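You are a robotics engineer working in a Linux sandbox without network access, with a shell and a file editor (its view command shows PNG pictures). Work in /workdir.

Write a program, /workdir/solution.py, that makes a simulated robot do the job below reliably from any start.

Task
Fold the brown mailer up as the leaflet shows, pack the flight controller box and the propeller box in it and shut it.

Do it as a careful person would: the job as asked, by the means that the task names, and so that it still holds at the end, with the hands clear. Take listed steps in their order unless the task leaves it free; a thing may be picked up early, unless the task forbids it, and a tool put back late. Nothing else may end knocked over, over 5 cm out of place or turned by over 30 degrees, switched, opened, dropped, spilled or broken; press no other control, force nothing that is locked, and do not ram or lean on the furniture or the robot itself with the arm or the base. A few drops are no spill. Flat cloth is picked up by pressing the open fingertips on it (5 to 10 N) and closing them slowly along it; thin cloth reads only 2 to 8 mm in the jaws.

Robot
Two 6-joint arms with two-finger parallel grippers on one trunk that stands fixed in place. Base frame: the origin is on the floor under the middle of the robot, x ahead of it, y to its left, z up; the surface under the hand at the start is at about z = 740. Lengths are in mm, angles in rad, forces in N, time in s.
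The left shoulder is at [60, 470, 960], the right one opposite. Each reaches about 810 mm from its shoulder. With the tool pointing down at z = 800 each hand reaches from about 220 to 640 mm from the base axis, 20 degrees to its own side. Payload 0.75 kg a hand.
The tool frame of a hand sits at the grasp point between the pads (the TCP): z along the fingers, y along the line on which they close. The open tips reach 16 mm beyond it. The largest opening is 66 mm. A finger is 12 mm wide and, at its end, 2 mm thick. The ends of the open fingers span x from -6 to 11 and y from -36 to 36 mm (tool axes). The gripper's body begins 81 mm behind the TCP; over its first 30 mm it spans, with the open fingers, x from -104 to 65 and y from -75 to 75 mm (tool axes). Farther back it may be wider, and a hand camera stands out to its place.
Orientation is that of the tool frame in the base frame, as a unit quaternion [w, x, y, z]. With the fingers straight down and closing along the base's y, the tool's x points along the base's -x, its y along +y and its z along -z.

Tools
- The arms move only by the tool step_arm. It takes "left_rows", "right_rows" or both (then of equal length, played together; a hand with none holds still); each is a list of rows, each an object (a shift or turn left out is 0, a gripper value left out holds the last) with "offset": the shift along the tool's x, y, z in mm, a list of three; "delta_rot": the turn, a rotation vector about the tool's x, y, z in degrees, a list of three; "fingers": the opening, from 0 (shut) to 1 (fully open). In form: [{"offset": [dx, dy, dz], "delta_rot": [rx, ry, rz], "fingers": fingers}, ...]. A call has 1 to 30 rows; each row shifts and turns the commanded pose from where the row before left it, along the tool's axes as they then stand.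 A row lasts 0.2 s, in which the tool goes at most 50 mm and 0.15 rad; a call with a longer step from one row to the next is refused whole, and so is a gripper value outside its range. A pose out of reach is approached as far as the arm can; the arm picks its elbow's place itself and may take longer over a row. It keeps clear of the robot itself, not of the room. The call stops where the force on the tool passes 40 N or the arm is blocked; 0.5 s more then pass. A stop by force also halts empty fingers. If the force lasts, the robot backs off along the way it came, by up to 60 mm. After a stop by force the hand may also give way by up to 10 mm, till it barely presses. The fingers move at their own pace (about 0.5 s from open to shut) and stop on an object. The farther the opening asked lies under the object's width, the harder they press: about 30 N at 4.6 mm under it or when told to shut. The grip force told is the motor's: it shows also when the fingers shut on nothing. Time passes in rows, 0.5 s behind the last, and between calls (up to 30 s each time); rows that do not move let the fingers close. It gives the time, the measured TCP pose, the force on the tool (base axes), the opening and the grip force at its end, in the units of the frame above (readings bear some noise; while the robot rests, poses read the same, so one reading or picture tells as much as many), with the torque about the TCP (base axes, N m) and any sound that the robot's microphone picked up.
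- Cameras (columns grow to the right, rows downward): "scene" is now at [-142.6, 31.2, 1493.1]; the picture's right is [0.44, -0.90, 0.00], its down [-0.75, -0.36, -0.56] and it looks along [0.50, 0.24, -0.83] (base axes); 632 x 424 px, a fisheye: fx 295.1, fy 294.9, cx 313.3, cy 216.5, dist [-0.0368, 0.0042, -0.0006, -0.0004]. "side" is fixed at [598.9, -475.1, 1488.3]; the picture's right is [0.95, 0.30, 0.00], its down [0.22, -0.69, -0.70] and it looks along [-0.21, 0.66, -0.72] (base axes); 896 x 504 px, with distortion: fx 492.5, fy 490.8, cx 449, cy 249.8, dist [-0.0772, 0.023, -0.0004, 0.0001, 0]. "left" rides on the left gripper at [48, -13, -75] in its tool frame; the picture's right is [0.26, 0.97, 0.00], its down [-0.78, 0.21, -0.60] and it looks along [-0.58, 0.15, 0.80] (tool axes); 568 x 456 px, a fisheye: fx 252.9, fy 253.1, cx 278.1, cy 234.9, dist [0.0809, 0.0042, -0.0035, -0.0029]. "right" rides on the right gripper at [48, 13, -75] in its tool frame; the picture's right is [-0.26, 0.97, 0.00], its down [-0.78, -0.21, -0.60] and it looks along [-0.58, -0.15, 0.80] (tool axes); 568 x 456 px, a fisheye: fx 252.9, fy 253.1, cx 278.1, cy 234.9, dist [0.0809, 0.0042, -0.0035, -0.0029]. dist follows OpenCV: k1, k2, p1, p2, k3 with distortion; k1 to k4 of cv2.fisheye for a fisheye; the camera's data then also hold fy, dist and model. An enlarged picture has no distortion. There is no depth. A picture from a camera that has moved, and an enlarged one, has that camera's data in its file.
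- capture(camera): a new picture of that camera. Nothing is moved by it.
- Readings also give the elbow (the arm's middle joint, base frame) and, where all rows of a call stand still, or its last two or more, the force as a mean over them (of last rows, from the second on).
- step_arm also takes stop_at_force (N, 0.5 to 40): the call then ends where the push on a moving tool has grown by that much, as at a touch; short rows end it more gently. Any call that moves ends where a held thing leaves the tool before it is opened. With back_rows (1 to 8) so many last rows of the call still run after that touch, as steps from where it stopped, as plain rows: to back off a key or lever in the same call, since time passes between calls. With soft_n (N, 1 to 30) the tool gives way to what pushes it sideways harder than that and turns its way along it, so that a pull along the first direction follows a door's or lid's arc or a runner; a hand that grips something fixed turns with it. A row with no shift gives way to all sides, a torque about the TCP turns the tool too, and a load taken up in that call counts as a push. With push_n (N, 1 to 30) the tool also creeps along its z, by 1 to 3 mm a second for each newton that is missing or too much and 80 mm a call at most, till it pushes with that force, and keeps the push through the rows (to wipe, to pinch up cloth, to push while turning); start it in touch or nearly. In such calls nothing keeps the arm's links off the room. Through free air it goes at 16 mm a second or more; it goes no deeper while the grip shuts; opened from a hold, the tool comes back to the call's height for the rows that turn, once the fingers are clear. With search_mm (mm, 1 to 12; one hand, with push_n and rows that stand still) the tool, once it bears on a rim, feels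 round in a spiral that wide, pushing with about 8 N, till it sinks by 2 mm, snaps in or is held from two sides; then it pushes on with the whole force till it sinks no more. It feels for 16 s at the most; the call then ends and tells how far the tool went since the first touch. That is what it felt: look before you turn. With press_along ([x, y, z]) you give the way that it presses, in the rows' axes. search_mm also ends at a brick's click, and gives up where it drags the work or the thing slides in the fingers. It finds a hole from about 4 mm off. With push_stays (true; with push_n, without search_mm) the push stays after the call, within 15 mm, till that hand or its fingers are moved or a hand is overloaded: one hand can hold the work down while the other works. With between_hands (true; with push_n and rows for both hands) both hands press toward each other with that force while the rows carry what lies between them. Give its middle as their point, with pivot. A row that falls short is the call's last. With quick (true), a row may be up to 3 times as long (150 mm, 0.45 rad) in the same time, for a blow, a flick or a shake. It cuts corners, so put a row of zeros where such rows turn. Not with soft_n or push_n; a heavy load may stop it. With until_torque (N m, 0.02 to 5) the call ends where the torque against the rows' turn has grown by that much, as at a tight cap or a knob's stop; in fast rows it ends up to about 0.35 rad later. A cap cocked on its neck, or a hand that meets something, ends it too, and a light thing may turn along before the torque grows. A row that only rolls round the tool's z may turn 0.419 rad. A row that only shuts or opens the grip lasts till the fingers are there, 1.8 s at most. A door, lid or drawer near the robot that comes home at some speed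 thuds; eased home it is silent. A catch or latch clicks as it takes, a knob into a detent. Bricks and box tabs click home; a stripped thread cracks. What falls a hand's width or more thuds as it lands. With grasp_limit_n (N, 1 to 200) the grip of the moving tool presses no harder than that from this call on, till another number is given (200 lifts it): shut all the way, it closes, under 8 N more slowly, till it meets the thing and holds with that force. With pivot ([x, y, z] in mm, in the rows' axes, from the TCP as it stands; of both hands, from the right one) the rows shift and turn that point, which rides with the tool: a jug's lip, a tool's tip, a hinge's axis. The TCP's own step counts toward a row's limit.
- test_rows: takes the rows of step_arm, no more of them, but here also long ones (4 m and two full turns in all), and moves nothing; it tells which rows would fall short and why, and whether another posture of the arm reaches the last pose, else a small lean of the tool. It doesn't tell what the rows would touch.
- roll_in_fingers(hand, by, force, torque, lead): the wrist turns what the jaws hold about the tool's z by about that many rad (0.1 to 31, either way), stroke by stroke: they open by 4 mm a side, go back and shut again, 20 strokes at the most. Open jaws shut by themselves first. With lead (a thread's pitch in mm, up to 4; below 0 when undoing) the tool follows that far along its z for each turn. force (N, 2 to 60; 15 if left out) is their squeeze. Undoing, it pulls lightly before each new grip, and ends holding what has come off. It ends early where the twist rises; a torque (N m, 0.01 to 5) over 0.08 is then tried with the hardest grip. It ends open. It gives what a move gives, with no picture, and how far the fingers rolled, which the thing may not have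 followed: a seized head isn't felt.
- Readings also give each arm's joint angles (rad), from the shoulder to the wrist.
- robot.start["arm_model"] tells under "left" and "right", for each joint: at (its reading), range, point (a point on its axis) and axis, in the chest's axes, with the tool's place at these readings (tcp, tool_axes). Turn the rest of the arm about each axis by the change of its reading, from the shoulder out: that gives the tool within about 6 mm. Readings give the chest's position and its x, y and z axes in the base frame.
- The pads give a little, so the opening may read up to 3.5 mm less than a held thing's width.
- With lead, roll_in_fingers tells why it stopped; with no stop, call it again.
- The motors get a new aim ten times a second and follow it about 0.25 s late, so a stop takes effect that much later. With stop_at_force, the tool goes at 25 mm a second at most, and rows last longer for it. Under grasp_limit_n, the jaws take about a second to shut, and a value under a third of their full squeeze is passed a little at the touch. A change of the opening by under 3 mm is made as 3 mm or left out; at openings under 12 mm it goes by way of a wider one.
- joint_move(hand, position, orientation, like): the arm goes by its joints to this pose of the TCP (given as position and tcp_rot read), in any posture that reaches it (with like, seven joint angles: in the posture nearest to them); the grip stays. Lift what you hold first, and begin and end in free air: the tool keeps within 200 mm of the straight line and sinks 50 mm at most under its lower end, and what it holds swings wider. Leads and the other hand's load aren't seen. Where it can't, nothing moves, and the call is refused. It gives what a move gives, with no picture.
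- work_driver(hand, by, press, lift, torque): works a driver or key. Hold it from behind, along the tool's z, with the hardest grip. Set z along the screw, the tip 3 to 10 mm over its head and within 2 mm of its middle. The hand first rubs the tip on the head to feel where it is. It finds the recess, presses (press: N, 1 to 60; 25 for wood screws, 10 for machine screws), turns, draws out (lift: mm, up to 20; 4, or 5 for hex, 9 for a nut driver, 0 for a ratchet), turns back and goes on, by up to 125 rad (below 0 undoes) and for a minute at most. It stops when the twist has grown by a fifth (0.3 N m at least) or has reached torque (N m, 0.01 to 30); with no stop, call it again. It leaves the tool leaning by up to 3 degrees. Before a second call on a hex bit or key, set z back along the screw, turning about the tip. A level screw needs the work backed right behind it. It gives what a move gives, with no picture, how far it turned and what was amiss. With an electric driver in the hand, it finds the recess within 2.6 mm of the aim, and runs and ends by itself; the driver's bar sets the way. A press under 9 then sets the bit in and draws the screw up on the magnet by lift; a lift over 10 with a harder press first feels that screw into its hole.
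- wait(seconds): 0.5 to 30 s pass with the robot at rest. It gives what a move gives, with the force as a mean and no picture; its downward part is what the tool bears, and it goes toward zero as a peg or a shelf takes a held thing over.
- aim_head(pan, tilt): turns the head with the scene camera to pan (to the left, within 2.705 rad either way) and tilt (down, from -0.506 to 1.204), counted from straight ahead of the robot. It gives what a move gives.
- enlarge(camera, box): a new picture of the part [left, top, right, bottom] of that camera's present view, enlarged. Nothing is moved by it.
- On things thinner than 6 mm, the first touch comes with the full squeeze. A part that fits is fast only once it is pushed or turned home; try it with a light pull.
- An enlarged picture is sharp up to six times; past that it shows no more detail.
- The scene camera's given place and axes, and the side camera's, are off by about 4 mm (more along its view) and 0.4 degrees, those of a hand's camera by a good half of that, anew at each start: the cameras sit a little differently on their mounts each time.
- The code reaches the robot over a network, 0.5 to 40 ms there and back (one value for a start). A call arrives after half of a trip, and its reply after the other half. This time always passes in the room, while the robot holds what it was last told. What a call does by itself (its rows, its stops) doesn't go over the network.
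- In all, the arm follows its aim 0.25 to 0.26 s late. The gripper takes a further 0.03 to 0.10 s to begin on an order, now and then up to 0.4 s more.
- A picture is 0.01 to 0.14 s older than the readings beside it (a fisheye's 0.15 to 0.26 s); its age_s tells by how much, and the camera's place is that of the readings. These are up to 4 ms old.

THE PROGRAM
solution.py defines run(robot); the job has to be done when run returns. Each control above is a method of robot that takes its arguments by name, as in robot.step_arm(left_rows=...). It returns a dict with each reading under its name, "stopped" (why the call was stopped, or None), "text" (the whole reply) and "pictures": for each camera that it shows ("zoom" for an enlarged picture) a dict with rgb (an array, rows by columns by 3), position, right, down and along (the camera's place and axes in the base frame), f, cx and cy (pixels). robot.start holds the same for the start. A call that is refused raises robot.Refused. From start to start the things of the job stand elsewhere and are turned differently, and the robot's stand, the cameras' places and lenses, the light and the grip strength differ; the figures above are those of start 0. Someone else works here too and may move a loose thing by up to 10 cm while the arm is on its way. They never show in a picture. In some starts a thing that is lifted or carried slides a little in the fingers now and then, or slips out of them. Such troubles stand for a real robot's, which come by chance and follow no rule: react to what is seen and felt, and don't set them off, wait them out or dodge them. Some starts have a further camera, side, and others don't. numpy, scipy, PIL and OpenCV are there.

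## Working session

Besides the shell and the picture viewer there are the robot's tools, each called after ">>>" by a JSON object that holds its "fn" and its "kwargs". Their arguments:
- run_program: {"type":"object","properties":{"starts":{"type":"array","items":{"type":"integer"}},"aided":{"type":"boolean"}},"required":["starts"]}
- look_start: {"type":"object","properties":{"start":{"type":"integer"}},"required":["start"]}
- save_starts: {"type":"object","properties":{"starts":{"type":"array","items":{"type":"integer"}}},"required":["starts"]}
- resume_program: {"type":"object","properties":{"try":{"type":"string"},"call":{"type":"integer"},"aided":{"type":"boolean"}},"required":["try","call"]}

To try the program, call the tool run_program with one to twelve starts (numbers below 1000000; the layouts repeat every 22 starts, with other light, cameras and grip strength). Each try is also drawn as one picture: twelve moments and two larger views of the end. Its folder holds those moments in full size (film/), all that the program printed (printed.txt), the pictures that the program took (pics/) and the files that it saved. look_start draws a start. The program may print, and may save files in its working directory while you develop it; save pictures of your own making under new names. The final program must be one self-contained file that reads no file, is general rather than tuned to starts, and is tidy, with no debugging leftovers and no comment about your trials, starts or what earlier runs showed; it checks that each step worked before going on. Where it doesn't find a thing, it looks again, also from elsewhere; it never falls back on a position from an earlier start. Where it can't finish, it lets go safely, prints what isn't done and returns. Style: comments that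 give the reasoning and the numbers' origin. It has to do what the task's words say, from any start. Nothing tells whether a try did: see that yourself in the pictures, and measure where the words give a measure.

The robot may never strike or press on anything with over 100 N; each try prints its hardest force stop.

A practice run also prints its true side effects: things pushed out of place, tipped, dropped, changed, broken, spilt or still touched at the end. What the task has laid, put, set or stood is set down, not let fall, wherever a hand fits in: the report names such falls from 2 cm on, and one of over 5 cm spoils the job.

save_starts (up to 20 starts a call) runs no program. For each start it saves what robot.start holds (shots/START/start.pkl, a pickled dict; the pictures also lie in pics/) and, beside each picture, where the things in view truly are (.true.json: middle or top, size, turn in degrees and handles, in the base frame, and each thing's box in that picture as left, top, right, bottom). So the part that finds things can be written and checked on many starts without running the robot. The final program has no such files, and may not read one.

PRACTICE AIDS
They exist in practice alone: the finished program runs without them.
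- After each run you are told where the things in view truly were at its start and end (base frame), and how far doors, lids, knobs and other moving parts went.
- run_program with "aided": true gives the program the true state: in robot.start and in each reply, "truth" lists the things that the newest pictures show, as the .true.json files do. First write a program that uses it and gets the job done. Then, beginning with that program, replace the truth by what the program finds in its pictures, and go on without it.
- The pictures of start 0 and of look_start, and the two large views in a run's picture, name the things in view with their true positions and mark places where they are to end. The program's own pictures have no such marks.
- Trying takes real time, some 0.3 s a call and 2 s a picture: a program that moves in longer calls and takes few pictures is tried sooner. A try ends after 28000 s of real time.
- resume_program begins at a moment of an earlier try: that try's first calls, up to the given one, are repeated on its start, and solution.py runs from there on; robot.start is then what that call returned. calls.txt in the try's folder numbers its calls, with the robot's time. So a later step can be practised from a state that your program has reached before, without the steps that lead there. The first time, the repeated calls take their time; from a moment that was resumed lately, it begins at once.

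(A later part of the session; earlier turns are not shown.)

```bash
cd /workdir; ls; ls src dev; wc -l src/*.py dev/*.py
```

```text
__pycache__
dev
pics
runs
shots
solution.py
src
start0
view
dev:
b.sh
cal.pkl
cam.py
dry.py
e1.py
e2.py
e3.py
e4.py
flat.py
geo0.py
grip.py
h.py
id1.py
id2.py
id3.py
id4.py
id5.py
id6.py
id7.py
lay.py
lib.py
lib2.py
mk.sh
mont.py
p1.py
p2.py
plan.py
prim.py
r.sh
sim.py
t0.py
t1.py
t2.py
t3.py
t4.py
ts.py
v.sh
v1.py
v2.py

src:
a_geom.py
b_arm.py
c_card.py
d_eyes.py
e_work.py
f_fold.py
    64 src/a_geom.py
   198 src/b_arm.py
    91 src/c_card.py
   287 src/d_eyes.py
   124 src/e_work.py
   137 src/f_fold.py
    26 dev/cam.py
    34 dev/dry.py
    28 dev/e1.py
    29 dev/e2.py
    34 dev/e3.py
    28 dev/e4.py
    37 dev/flat.py
    19 dev/geo0.py
    16 dev/grip.py
    74 dev/h.py
    22 dev/id1.py
    19 dev/id2.py
    35 dev/id3.py
    21 dev/id4.py
    16 dev/id5.py
    36 dev/id6.py
    34 dev/id7.py
     9 dev/lay.py
   134 dev/lib.py
    60 dev/lib2.py
    14 dev/mont.py
     8 dev/p1.py
     9 dev/p2.py
    98 dev/plan.py
    18 dev/prim.py
   152 dev/sim.py
     9 dev/t0.py
     3 dev/t1.py
     3 dev/t2.py
    13 dev/t3.py
    11 dev/t4.py
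    24 dev/ts.py
    19 dev/v1.py
     9 dev/v2.py
  2002 total
```

```bash
cd /workdir; cat src/a_geom.py src/b_arm.py src/c_card.py
```

```text
import numpy as np
import cv2
from scipy.ndimage import gaussian_filter, map_coordinates
from scipy.spatial.transform import Rotation

# ---------------------------------------------------------------------------------------------
# Small geometry helpers. Lengths are in mm; angles that describe the card or a hand's attitude
# are in degrees, joint angles in rad.
# ---------------------------------------------------------------------------------------------
X, Y, Z = np.eye(3)
TABLE = 740.0


class Trouble(Exception):
    """A step did not work and cannot be put right."""


def vec(*numbers):
    return np.array(numbers, float)


def unit(v):
    return v / np.linalg.norm(v)


def cos(degrees):
    return np.cos(np.radians(degrees))


def sin(degrees):
    return np.sin(np.radians(degrees))


def wrap(degrees):
    return (degrees + 180) % 360 - 180


def blend(at, table):
    """Linear interpolation in a table that maps numbers to tuples."""
    return tuple(np.interp(at, list(table), column) for column in zip(*table.values()))


def turn(rotvec):
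    """Rotation matrix of a rotation vector in rad (Rodrigues)."""
    x, y, z = rotvec
    a = np.sqrt(x * x + y * y + z * z) + 1e-12
    k = np.array([[0, -z, y], [z, 0, -x], [-y, x, 0]]) / a
    return np.eye(3) + np.sin(a) * k + (1 - np.cos(a)) * k @ k


def about(axis, degrees):
    return turn(axis * np.radians(degrees))


def rotvec_of(matrix):
    return Rotation.from_matrix(matrix).as_rotvec()


def attitude(azimuth, lean, spin):
    """Tool axes for a hand whose body leans by `lean` from the vertical toward `azimuth`.
    Before it leans, its fingers point down and its camera lies toward `spin`."""
    upright = about(Z, spin) @ np.diag([1.0, -1.0, -1.0])
    return about(vec(-sin(azimuth), cos(azimuth), 0), lean) @ upright


# ---------------------------------------------------------------------------------------------
# The arms. All poses are those of the point midway between the fingertips.
# ---------------------------------------------------------------------------------------------
TIP = 16.0                                  # fingertips beyond the TCP
OPEN = 66.0                                 # largest opening
UPPER_ARM, FOREARM, HAND = vec(60, 0, 300), 300.0, 200.0 + TIP   # from robot.start["arm_model"]
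# Joints: waist, shoulder, elbow, forearm roll, wrist pitch, wrist spin. The elbow and the wrist
# pitch are kept bent one way, which makes the inverse kinematics unique.
JOINT_RANGE = np.array([[-3.0, 3.0], [-1.8, 1.205], [0.3, 3.08], [-3.0, 3.0], [0.12, 2.17], [-3.02, 3.02]])
# The joints are springs with friction, and they sag. These figures (N m/rad; mrad; mrad per N m
# of gravity torque) come from comparing commanded with read joint angles.
STIFFNESS = vec(58, 330, 180, 40, 110, 10)
DRAG, DRAG_UNDER_LOAD = vec(4.5, 0.3, 5.4, 2, 1.7, 3.8), vec(0, 1.4, 0.5, 0, 0, 0)
SAG = vec(0, 1.6, 1.7, 0, 5.8, 0)


class Pose:
    """A waypoint: fingertip place, tool axes, opening (None keeps it) and the force to exert."""

    def __init__(self, place, axes, gap=None, force=(0, 0, 0)):
        self.place, self.axes, self.gap = np.array(place, float), axes, gap
        self.force = np.array(force, float)


class Arm:
    """Kinematics of one arm, its calibration, and what it has last been told."""

    def __init__(self, name, reading):
        self.name, self.side = name, (1 if name == "right" else -1)
        self.shoulder = vec(60, -470 * self.side, 960)
        self.zero = np.zeros(6)             # true joint angles less the read ones
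        self.restart(reading)

    def chain(self, q):
        """Fingertip place, tool axes, Jacobian and gravity torques at the joint angles q."""
        waist = turn(Z * self.side * q[0])
        upper = waist @ turn(Y * q[1])
        elbow = self.shoulder + upper @ UPPER_ARM
        fore = upper @ turn(Y * q[2]) @ turn(Z * self.side * q[3])
        wrist = elbow + FOREARM * fore[:, 2]
        axes = fore @ turn(Y * q[4]) @ turn(Z * self.side * q[5])
        tip = wrist + HAND * axes[:, 2]
        spins = np.array([self.side * Z, waist[:, 1], waist[:, 1],
                          self.side * fore[:, 2], fore[:, 1], self.side * axes[:, 2]])
        pivots = np.array([self.shoulder, self.shoulder, elbow, wrist, wrist, wrist])
        jacobian = np.hstack([np.cross(spins, tip - pivots), spins]).T
        lifts = np.cross(spins, Z)
        torque = np.zeros(6)
        for joints, place, weight in ((2, elbow, 4), (3, wrist, 8), (6, wrist + 100 * axes[:, 2], 9)):
            torque[:joints] += weight * np.sum(lifts * (place - pivots), axis=1)[:joints] / 1000
        return tip, axes, jacobian, torque

    def solve(self, place, axes):
        """Joint angles that give this pose, or None if it is too far off."""
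        d = place - HAND * axes[:, 2] - self.shoulder
        upper, crook = np.linalg.norm(UPPER_ARM), np.arctan2(UPPER_ARM[0], UPPER_ARM[2])
        c = (d @ d - upper ** 2 - FOREARM ** 2) / (2 * upper * FOREARM)
        if abs(c) > 1:
            return None
        bend, waist = np.arccos(c), np.arctan2(d[1], d[0])
        shoulder = (np.arctan2(np.hypot(d[0], d[1]), d[2]) - crook
                    - np.arctan2(FOREARM * np.sin(bend), upper + FOREARM * c))
        m = (turn(Z * waist) @ turn(Y * (shoulder + bend + crook))).T @ axes
        return vec(self.side * waist, shoulder, bend + crook, self.side * np.arctan2(m[1, 2], m[0, 2]),
                   np.arccos(np.clip(m[2, 2], -1, 1)), self.side * np.arctan2(m[2, 1], -m[2, 0]))

    def joints_for(self, place, axes, margin=0.0):
        """Joint readings that put the hand truly at this pose, or None if it is out of reach."""
        q = self.solve(place, axes)
        if q is None:
            return None
        q = q - self.zero
        inside = np.all(q > JOINT_RANGE[:, 0] + margin) and np.all(q < JOINT_RANGE[:, 1] - margin)
        return q if inside else None

    def read_pose(self, reading):
        w, x, y, z = reading[self.name + "_tcp_rot"]
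        axes = Rotation.from_quat([x, y, z, w]).as_matrix()
        return np.array(reading[self.name + "_position"]) + TIP * axes[:, 2], axes

    def read_joints(self, reading):
        """The joint angles, refined by the pose reading, which is given with more digits."""
        q = np.delete(reading[self.name + "_joint angles"], 2)
        place, axes = self.read_pose(reading)
        tip, tool, jacobian, _ = self.chain(q)
        miss = np.r_[place - tip, 200 * rotvec_of(axes @ tool.T)]
        jacobian = jacobian * vec(1, 1, 1, 200, 200, 200)[:, None]
        return q + np.linalg.solve(jacobian.T @ jacobian + 400 * np.eye(6), jacobian.T @ miss)

    def true_pose(self, q):
        return self.chain(q + self.zero)[:2]

    def restart(self, reading):
        """Take the hand's present pose as the one that it was told to go to."""
        self.q, self.play, self.force = self.read_joints(reading), np.zeros(6), np.zeros(3)
        self.command = self.read_pose(reading)

    def aim(self):
        """The pose to command so that the soft joints come to rest at self.q and push with self.force."""
        _, _, jacobian, torque = self.chain(self.q)
        lead = (DRAG + DRAG_UNDER_LOAD * np.abs(torque)) * self.play - SAG * torque
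        lead = lead + jacobian[:3].T @ self.force / STIFFNESS
        return self.chain(self.q + lead / 1000)[:2]

    def row_to(self, q, force, gap):
        """The row of step_arm that takes the hand on to the joint angles q."""
        # A joint's friction turns round as soon as it is driven 2 mrad the other way.
        drive = q - self.q + self.chain(q)[2][:3].T @ (force - self.force) / STIFFNESS / 1000
        self.q, self.force, self.play = q, force, np.clip(self.play + drive / 0.002, -1, 1)
        (from_place, from_axes), (place, axes) = self.command, self.aim()
        self.command = place, axes
        shift = place - TIP * axes[:, 2] - from_place + TIP * from_axes[:, 2]
        row = {"offset": (from_axes.T @ shift).tolist(),
               "delta_rot": np.degrees(rotvec_of(from_axes.T @ axes)).tolist()}
        if gap is not None:
            row["fingers"] = float(np.clip(gap / OPEN, 0, 1))
        return row

    def trim(self, reading):
        """In free air, what the hand is off its aim is an error in our record of the command."""
        place, axes = self.read_pose(reading)
        want_place, want_axes = self.chain(self.q)[:2]
        slip = axes @ want_axes.T
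        self.command = place + slip @ (self.command[0] - want_place), slip @ self.command[1]
        self.q = self.read_joints(reading)

    def way_to(self, pose, shares):
        """Joint angles along a straight line to the pose. In a large turn the tool's attitude follows
        the joints, so that none of them is wound past its stop."""
        start, start_axes = self.true_pose(self.q)
        end = self.joints_for(pose.place, pose.axes)
        swing = rotvec_of(pose.axes @ start_axes.T)
        way = []
        for share in shares if end is not None else ():
            between = self.q + share * (end - self.q)
            by_joints = np.abs(end - self.q)[3:].max() > 0.8
            axes = self.true_pose(between)[1] if by_joints else turn(share * swing) @ start_axes
            q = self.joints_for(start + share * (pose.place - start), axes)
            way.append(q if q is not None else between)
        if not way:
            raise Trouble(f"the {self.name} hand cannot reach {np.round(pose.place)}")
        return way


class Hands:
    """Moves both arms along waypoints that are given in the base frame."""

    def __init__(self, robot):
        self.robot, self.reading = robot, robot.start
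        self.left, self.right = Arm("left", robot.start), Arm("right", robot.start)

    def other(self, arm):
        return self.left if arm is self.right else self.right

    def where(self, arm):
        """The true pose of the hand, from the last reading."""
        return arm.true_pose(arm.read_joints(self.reading))

    def gap(self, arm):
        return self.reading[arm.name + "_finger_gap"]

    def wait(self, seconds):
        self.reading = self.robot.wait(seconds=seconds)

    def move(self, paths, step=32.0, trim=(), **options):
        """paths maps arms to lists of waypoints, which the arms pass in step with each other; step is
        the travel per row (0.2 s). The arms in trim end in free air. Returns whether all rows ran."""
        rows = {arm: [] for arm in paths}
        for k in range(max(map(len, paths.values()))):
            goals = {arm: path[min(k, len(path) - 1)] for arm, path in paths.items()}
            count = max(self.rows_needed(arm, goal, step) for arm, goal in goals.items())
            shares = np.arange(1, count + 1) / count
            for arm, goal in goals.items():
                before = arm.force
                for share, q in zip(shares, arm.way_to(goal, shares)):
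                    rows[arm].append(arm.row_to(q, before + share * (goal.force - before), goal.gap))
        for first in range(0, len(rows[arm]), 30):      # a call takes 30 rows
            part = {arm.name + "_rows": rows[arm][first:first + 30] for arm in rows}
            self.reading = self.robot.step_arm(**part, **options)
            if self.reading["stopped"]:
                for arm in rows:
                    arm.restart(self.reading)
                return False
        for arm in trim:
            arm.trim(self.reading)
        return True

    @staticmethod
    def rows_needed(arm, goal, step):
        """Rows of at most `step` mm, 0.11 rad and 5 N leave room for the lead within a row's limits."""
        shares = np.arange(1, 9) / 8
        poses = [arm.chain(q)[:2] for q in [arm.q] + arm.way_to(goal, shares)]
        need = np.linalg.norm(goal.force - arm.force) / 5
        for (p0, r0), (p1, r1) in zip(poses, poses[1:]):
            need = max(need, 8 * np.linalg.norm(p1 - p0) / step, 8 * np.linalg.norm(rotvec_of(r1 @ r0.T)) / 0.11)
        return max(1, int(np.ceil(need - 0.05)))


# ---------------------------------------------------------------------------------------------
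# The mailer. Its frame has the origin on the table under the middle of the base, x to the right,
# y toward the lid and z up. The outlines were measured in enlarged pictures of the flat blank.
# ---------------------------------------------------------------------------------------------
CARD = 2.8                                  # thickness; the creases lie in its middle
WALL_Y, EAR_X, SIDE_X, WING_X = 56.5, 90.0, 93.3, 82.3     # creases on the flat blank
LID_Y, FLAP_Y, TOP_X, INNER_X = 119.4, 229.0, 156.4, 163.1
EAR_END, INNER_END, WING_END, FLAP_END = 142.5, 224.0, 136.0, 286.0
HEIGHT = LID_Y - WALL_Y


class Panel:
    """A flat piece of the blank: the panel that it hangs on, its crease and its outline."""

    def __init__(self, parent, crease_at, outward, outline):
        self.parent, self.pivot = parent, vec(*crease_at, CARD / 2)
        self.axis = np.cross(vec(*outward, 0), Z)       # a positive turn folds it up and inward
        self.outline = np.array(outline, float)


def blank():
    def mirrored(half):
        return half + [(-x, y) for x, y in reversed(half)]

    panels = {
        "base": Panel(None, (0, 0), (0, 0), mirrored([(SIDE_X, -WALL_Y), (SIDE_X, WALL_Y)])),
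        "front": Panel("base", (0, -WALL_Y), (0, -1), mirrored(
            [(3, -109.9), (7, -112.4), (10, -LID_Y), (EAR_X, -LID_Y), (EAR_X, -WALL_Y)])),
        "back": Panel("base", (0, WALL_Y), (0, 1), mirrored([(EAR_X, WALL_Y), (EAR_X, LID_Y)])),
        "lid": Panel("back", (0, LID_Y), (0, 1), mirrored([(WING_X, LID_Y), (WING_X, FLAP_Y)])),
        "flap": Panel("lid", (0, FLAP_Y), (0, 1), mirrored(
            [(77.5, FLAP_Y), (77.5, 262), (75.7, 271), (70.5, 279), (62.7, 284), (53.5, FLAP_END)])),
    }
    ear = [(EAR_X, 59.8), (138.5, 59.8), (EAR_END, 64), (EAR_END, 101.7), (117, 115.8), (EAR_X, 117.5)]
    inner = [(INNER_X, 54), (INNER_END, 51.2), (INNER_END, 40), (227.3, 38), (227.3, 20), (INNER_END, 18.5)]
    wing = [(WING_X, 122.5), (92, 124), (102, 129.5), (115, 141), (127, 155), (WING_END, 168.5),
            (WING_END, 203.5), (WING_X, 222.5)]
    for side, s in (("left", -1), ("right", 1)):
        def add(name, parent, x, outline):
            panels[f"{side} {name}"] = Panel(parent, (s * x, 0), (s, 0), [(s * u, v) for u, v in outline])

        add("front ear", "front", EAR_X, [(x, -y) for x, y in ear])
        add("back ear", "back", EAR_X, ear)
        add("outer", "base", SIDE_X, [(SIDE_X, -58), (TOP_X, -58), (TOP_X, 58), (SIDE_X, 58)])
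        add("top", side + " outer", TOP_X, [(TOP_X, -54.2), (INNER_X, -54.2), (INNER_X, 54.2), (TOP_X, 54.2)])
        add("inner", side + " top", INNER_X, inner + [(x, -y) for x, y in reversed(inner)])
        add("wing", "lid", WING_X, wing)
    return panels


PANELS = blank()
CREASES = [name for name in PANELS if name != "base"]


def carried_by(name):
    return [name] + [far for child in CREASES if PANELS[child].parent == name for far in carried_by(child)]


CARRIED = {name: carried_by(name) for name in CREASES}      # the panels that turn with each crease


class Mailer:
    """Where the mailer lies and how far each crease is folded."""

    def __init__(self, x, y, heading, angles=None):
        self.origin, self.heading = vec(x, y, TABLE), heading   # heading: where its x axis points
        self.angles = dict.fromkeys(CREASES, 0.0) | (angles or {})

    @property
    def axes(self):
        return about(Z, self.heading)

    def local(self, place):
        return self.axes.T @ (place - self.origin)

    def pose(self, place, axes, gap=None, force=(0, 0, 0)):
        """A waypoint that is given in the mailer's frame."""
        frame = self.axes
        return Pose(self.origin + frame @ place, frame @ axes, gap, frame @ np.array(force, float))

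    def panel_frames(self):
        """For each panel the rotation and shift that take it from the flat blank to the base frame."""
        frames = {"base": (self.axes, self.origin)}
        for name in CREASES:
            panel = PANELS[name]
            rotation, shift = frames[panel.parent]
            fold = about(panel.axis, self.angles[name])
            frames[name] = rotation @ fold, shift + rotation @ (panel.pivot - fold @ panel.pivot)
        return frames
```

```bash
cd /workdir; cat src/d_eyes.py
```

```text
# ---------------------------------------------------------------------------------------------
# Seeing. The mailer's outline is fitted to the edges in the pictures. While the blank lies flat it
# also serves as a target that calibrates the joints and the cameras' mounts.
# ---------------------------------------------------------------------------------------------
# Spread of the unknowns: per arm six joint zeros and the camera's mount (shift, turn), then the
# head camera's mount. The joint zeros make up the "2 to 6 degrees" of the robot's description.
ARM_SPREAD = np.r_[0.03, 0.01, 0.01, 0.07, 0.03, 0.07, [2.5] * 3, [0.003] * 3]
SETUP_SPREAD = np.r_[ARM_SPREAD, ARM_SPREAD, [5.0] * 3, [0.007] * 3]
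PICTURE_SPREAD = np.r_[[0.3] * 3, [0.001] * 3]          # what is left unexplained in a single picture


class View:
    """A picture with its lens, and the pose that its camera truly had."""

    def __init__(self, picture, arm=None, reading=None):
        self.picture, self.arm = picture, arm
        self.q = arm.read_joints(reading) if arm else None
        self.read_tool = arm.read_pose(reading) if arm else None
        self.rgb = gaussian_filter(picture["rgb"].astype(np.float32), (0.7, 0.7, 0))
        self.warmth = self.rgb[..., 0] - self.rgb[..., 2]      # the card is orange, the room grey
        self.light = self.rgb.mean(axis=2)
        self.columns = slice(24, 30) if arm is None else slice(0, 12) if arm.side < 0 else slice(12, 24)

    def locate(self, setup, slack=np.zeros(6)):
        """Set the camera's pose; returns how it moves (shift, turn) with each unknown of the setup."""
        told = self.picture
        place, axes = np.array(told["position"]), np.array([told["right"], told["down"], told["along"]]).T
        own = setup[self.columns]
        if self.arm is None:
            place, axes, moves = place + own[:3], turn(own[3:]) @ axes, np.eye(6)
        else:
            read_tip, read_tool = self.read_tool
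            tip, tool, jacobian, _ = self.arm.chain(self.q + own[:6])
            place = tip + tool @ (read_tool.T @ (place - read_tip) + own[6:9])
            axes = tool @ turn(own[9:]) @ read_tool.T @ axes
            jacobian[:3] += np.cross(jacobian[3:].T, place - tip).T
            moves = np.hstack([jacobian, np.kron(np.eye(2), tool)])
        self.place, self.axes = place + slack[:3], turn(slack[3:]) @ axes
        return moves

    def project(self, points):
        told = self.picture
        x, y, z = np.moveaxis((points - self.place) @ self.axes, -1, 0)
        if told.get("model") == "fisheye":
            radius = np.hypot(x, y) + 1e-9
            angle = np.arctan2(radius, z)
            scale = angle * np.polyval(np.r_[told["dist"][::-1], 1], angle ** 2) / radius
        else:
            scale = 1 / np.maximum(z, 1e-3)
        return np.stack([told["cx"] + told["f"] * x * scale,
                         told["cy"] + told.get("fy", told["f"]) * y * scale], axis=-1)

    def shows(self, pixels, border=4):
        height, width = self.light.shape
        return np.all((pixels > border) & (pixels < vec(width, height) - 1 - border), axis=-1)

    @staticmethod
    def sample(image, pixels):
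        return map_coordinates(image, [pixels[..., 1], pixels[..., 0]], order=1, mode="nearest")

    def from_above(self, corner, size, step):
        """The colours on a level plane as a map, rows along x and columns along y, from `corner` on."""
        cells = np.indices((int(size[0] / step), int(size[1] / step), 1))[..., 0]
        pixels = self.project(corner + step * np.moveaxis(cells, 0, -1))
        colours = np.dstack([self.sample(self.rgb[..., k], pixels) for k in range(3)])
        return colours * self.shows(pixels, 0)[..., None]


def inside(outline, points, margin=0.0):
    """Which points lie within the outline's convex hull, or up to `margin` outside it."""
    hull = cv2.convexHull(outline.astype(np.float32))[:, 0]
    sides = np.roll(hull, -1, axis=0) - hull
    normals = np.c_[sides[:, 1], -sides[:, 0]] / np.linalg.norm(sides, axis=1)[:, None]
    return (points @ normals.T - np.sum(hull * normals, axis=1)).max(axis=-1) < margin


def rim_points(panel, spacing=5.0):
    """Points along a panel's outline on the flat blank, with the direction out of the panel at each."""
    points, normals = [], []
    corners = panel.outline
    sense = np.sign(cv2.contourArea(corners.astype(np.float32), oriented=True))
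    for a, b in zip(corners, np.roll(corners, -1, axis=0)):
        count = int(np.linalg.norm(b - a) / spacing) if np.linalg.norm(b - a) > 8 else 0
        for share in (np.arange(count) + 0.5) / max(count, 1):
            points.append(vec(*(a + share * (b - a)), CARD / 2))
            normals.append(sense * np.cross(unit(vec(*(b - a), 0)), Z))
    return np.array(points), np.array(normals)


RIMS = {name: rim_points(panel) for name, panel in PANELS.items()}


def depth_of_card(frames, eye, points):
    """For the ray from the eye through each point: at what multiple of that way it first meets card."""
    nearest = np.full(len(points), np.inf)
    for name, (rotation, shift) in frames.items():
        start, rays = (eye - shift) @ rotation, (points - eye) @ rotation
        share = (CARD / 2 - start[2]) / (rays[:, 2] + 1e-12)
        hit = (share > 0) & inside(PANELS[name].outline, start[:2] + share[:, None] * rays[:, :2], 0.3)
        nearest = np.where(hit, np.minimum(nearest, share), nearest)
    return nearest


class Edges:
    """The parts of the mailer's outline that a view should show, and where the picture has them."""

    def __init__(self, mailer, view, names=PANELS):
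        frames = mailer.panel_frames()
        owner, points, outward, across = [], [], [], []
        for name in names:
            rotation, shift = frames[name]
            owner += [name] * len(RIMS[name][0])
            points.append(RIMS[name][0] @ rotation.T + shift)
            outward.append(RIMS[name][1] @ rotation.T)
            across.append(np.tile(rotation[:, 2], (len(points[-1]), 1)))
        points, outward, across = map(np.vstack, (points, outward, across))
        # Of the two corners of a card's edge, the one that lies farther out is its silhouette.
        sight = points - view.place
        distance = np.linalg.norm(sight, axis=1)
        out = np.cross(np.cross(outward, across), sight)
        out *= (np.sign(np.sum(out * outward, axis=1)) / np.linalg.norm(out, axis=1))[:, None]
        points = points + across * np.sign(np.sum(out * across, axis=1))[:, None] * CARD / 2
        # An edge shows if what lies just beyond it is the room, or other card well behind it.
        beyond = (depth_of_card(frames, view.place, points + 2.5 * out) - 1) * distance
        hidden = (depth_of_card(frames, view.place, points - 1.0 * out) - 1) * distance < -12
        pixels = view.project(points)
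        keep = (beyond > 12) & ~hidden & view.shows(pixels)
        self.view, self.owner = view, np.array(owner)[keep]
        self.points, self.pixels, self.on_card = points[keep], pixels[keep], np.isfinite(beyond[keep])
        along = view.project(self.points + np.cross(outward, across)[keep]) - self.pixels
        normals = np.c_[along[:, 1], -along[:, 0]] / np.linalg.norm(along, axis=1)[:, None]
        outwards = np.sum(normals * (view.project(self.points + out[keep]) - self.pixels), axis=1)
        self.normals, self.scale = normals * np.sign(outwards)[:, None], np.abs(outwards)   # px per mm

    def contrast(self, reach):
        """Edge strength across each edge point, every half pixel up to `reach` pixels either way, and
        whether the robot, which is nearly black, is in the way there."""
        steps = np.arange(-reach - 3, reach + 3.01, 0.5)
        probes = self.pixels[:, None] + steps[None, :, None] * self.normals[:, None]
        warmth, light = View.sample(self.view.warmth, probes), View.sample(self.view.light, probes)
        strength = warmth[:, 4:-8] - warmth[:, 8:-4]
        strength[self.on_card] = 1.5 * np.abs(light[:, 4:-8] - light[:, 8:-4])[self.on_card]
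        dark = np.minimum(light[:, 12:], light[:, :-12]) < 45
        return steps[6:-6], strength * ~dark, dark

    def search(self, reach_mm):
        """The offset in pixels of the best edge near each point, and whether there is one."""
        reach = np.clip(reach_mm * self.scale, 2.5, 40)
        steps, strength, _ = self.contrast(int(np.ceil(reach.max(initial=3))))
        nearness = np.maximum(0, 1 - 0.35 * (steps / reach[:, None]) ** 2) * (np.abs(steps) <= reach[:, None])
        rows, best = np.arange(len(reach)), np.clip(np.argmax(strength * nearness, axis=1), 1, len(steps) - 2)
        before, peak, after = (strength[rows, best + k] for k in (-1, 0, 1))
        fine = np.clip((before - after) / np.minimum(before - 2 * peak + after, -1e-6), -2, 2) / 4
        return steps[best] + fine, (peak > 9) & (peak >= before) & (peak >= after)


def fit(mailer, views, setup, setup_weight, spread, reaches):
    """Least-squares fit of the mailer, and of the setup if its weight (inverse covariance) is given, to
    the edges in the views. spread is how far off each of x, y, heading and the creases may be at first.
    Returns the mailer, the setup, its new weight and the share of the outline that was found."""
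    start = np.r_[setup, mailer.origin[:2], mailer.heading, [mailer.angles[c] for c in CREASES],
                  np.zeros(6 * len(views))]
    first_slack = len(start) - 6 * len(views)
    prior = np.diag(np.r_[np.full(30, 1e-7), spread, np.tile(PICTURE_SPREAD, len(views))] ** -2.0)
    if setup_weight is not None:
        prior[:30, :30] = setup_weight
    state = start.copy()
    for reach in reaches:
        mailer = Mailer(*state[30:33], dict(zip(CREASES, state[33:first_slack])))
        frames, blocks, offsets, widths, tally = mailer.panel_frames(), [], [], [], []
        for k, view in enumerate(views):
            slack = slice(first_slack + 6 * k, first_slack + 6 * k + 6)
            moves = view.locate(state[:30], state[slack])
            edges = Edges(mailer, view)
            offset, found = edges.search(reach)
            # pull: how the edge moves across itself in the picture as its point moves in space
            pull = np.stack([np.sum((view.project(edges.points + 0.1 * axis) - edges.pixels) * edges.normals, axis=1)
                             for axis in (X, Y, Z)], axis=1) / 0.1
            block = np.zeros((len(pull), len(state)))
            block[:, slack] = -np.hstack([pull, np.cross(edges.points - view.place, pull)])
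            block[:, view.columns] = block[:, slack] @ moves
            block[:, 30:32] = pull[:, :2]
            block[:, 32] = np.radians(np.cross(edges.points - mailer.origin, pull)[:, 2])
            for column, crease in enumerate(CREASES, 33):
                rotation, shift = frames[crease]
                lever = edges.points - (rotation @ PANELS[crease].pivot + shift)
                swing = np.radians(np.cross(lever, pull) @ (rotation @ PANELS[crease].axis))
                block[:, column] = swing * np.isin(edges.owner, CARRIED[crease])
            blocks.append(block[found])
            offsets.append(offset[found])
            widths.append(np.maximum(0.6, reach * edges.scale[found] / 5))
            clear = ~edges.contrast(1)[2].any(axis=1) & ~edges.on_card
            tally.append((found & (np.abs(offset) < 1 + edges.scale))[clear])
        block, offset, width = np.vstack(blocks), np.concatenate(offsets), np.concatenate(widths)
        change = np.zeros(len(state))
        for _ in range(6):                  # Cauchy weights keep false edges from pulling
            weight = 1 / (width ** 2 + (offset - block @ change) ** 2) / 2
            normal = prior + (block.T * weight) @ block
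            change = np.linalg.solve(normal, prior @ (start - state) + block.T @ (weight * offset))
        state = state + change
    mailer = Mailer(*state[30:33], dict(zip(CREASES, state[33:first_slack])))
    tally = np.concatenate(tally)
    return mailer, state[:30], np.linalg.inv(np.linalg.inv(normal)[:30, :30]), tally.sum() / (len(tally) + 10)



def spot_blank(view):
    """A first guess at the flat blank: where its silhouette best covers what is card-coloured."""
    corner, step, half = vec(-150, -450, TABLE + CARD), 4.0, 80
    colours = view.from_above(corner, (1100, 1250), step)
    seen = colours.mean(axis=2) > 45
    warmth = (colours[..., 0] - colours[..., 2]) / (colours.sum(axis=2) + 30)
    # The light may have any cast, so the table's and the card's colour are taken from the work area.
    area = np.s_[95:190, 60:250]
    grey, orange = np.percentile(warmth[area][seen[area]], [25, 93])
    card = (np.clip(2 * (warmth - grey) / (orange - grey) - 1, -1, 1) * seen).astype(np.float32)
    best = (-np.inf, None)
    for heading in range(-180, 180, 3):
        shape = np.zeros((2 * half + 1, 2 * half + 1), np.uint8)
        for panel in PANELS.values():
            cells = panel.outline @ about(Z, heading)[:2, :2].T / step + half
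            cv2.fillPoly(shape, [np.round(cells[:, ::-1]).astype(np.int32)], 1)
        pattern = 2.0 * shape - cv2.dilate(shape, np.ones((13, 13)))
        score = cv2.matchTemplate(card, pattern.astype(np.float32), cv2.TM_CCORR)
        if score.max() > best[0]:
            cell = np.array(np.unravel_index(score.argmax(), score.shape))
            best = score.max(), Mailer(*(corner[:2] + step * (cell + half)), heading)
    return best[1]


class Eyes:
    """Takes pictures and keeps the calibration and the estimate of the mailer up to date."""

    def __init__(self, hands):
        self.hands, self.robot = hands, hands.robot
        self.setup, self.weight = np.zeros(30), np.diag(SETUP_SPREAD ** -2.0)
        self.mailer = None
        # The head stays turned this way, so that its camera's error stays the same.
        self.robot.aim_head(pan=0.2, tilt=0.95)
        hands.wait(1)
        self.wide = View(self.robot.capture(camera="scene")["pictures"]["scene"])

    def head_view(self, place, half):
        """An enlarged picture that reaches `half` mm to each side of a place."""
        self.wide.locate(self.setup)
        middle = self.wide.project(place)
        reach = half * self.wide.picture["f"] / np.linalg.norm(place - self.wide.place)
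        size = self.wide.light.shape[::-1]
        box = np.r_[np.clip(middle - reach, 0, size), np.clip(middle + reach, 0, size)]
        view = View(self.robot.enlarge(camera="scene", box=[int(k) for k in box])["pictures"]["zoom"])
        view.locate(self.setup)
        return view

    def hand_view(self, arm):
        view = View(self.robot.capture(camera=arm.name)["pictures"][arm.name], arm, self.hands.reading)
        view.locate(self.setup)
        return view

    def find_blank(self):
        """Look for the flat blank all over the work area. Returns whether its outline was seen."""
        view = self.head_view(vec(400, 150, TABLE), 370)
        self.mailer, _, _, share = fit(spot_blank(view), [view], self.setup, self.weight,
                                       np.r_[20, 20, 5, np.full(len(CREASES), 0.01)], (12, 8, 5, 3, 2))
        return share > 0.35

    def calibrate(self, views):
        """Learn the setup from views of the flat blank. Returns whether they agreed with each other."""
        mailer, setup, weight, share = fit(self.mailer, views, self.setup, self.weight,
                                           np.r_[8, 8, 2, np.full(len(CREASES), 0.01)],
                                           (25, 16, 10, 6, 4, 2.5, 2))
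        trace("calibrate", share, mailer.origin, mailer.heading, setup[:6] * 1e3, setup[12:18] * 1e3)
        if share > 0.55:
            self.mailer, self.setup, self.weight = mailer, setup, weight
            self.hands.left.zero, self.hands.right.zero = setup[:6], setup[12:18]
        return share > 0.55

    def look_at_blank(self):
        """See where the flat blank lies now; someone may have moved it."""
        view = self.head_view(self.mailer.origin + self.mailer.axes @ vec(0, 70, 0), 330)
        for guess in (spot_blank(view), self.mailer):
            mailer, _, _, share = fit(guess, [view], self.setup, None,
                                      np.r_[20, 20, 5, np.full(len(CREASES), 0.01)], (12, 8, 5, 3, 2))
            if share > 0.35:
                self.mailer = mailer
                return
        raise Trouble("the flat mailer is no longer seen")
```

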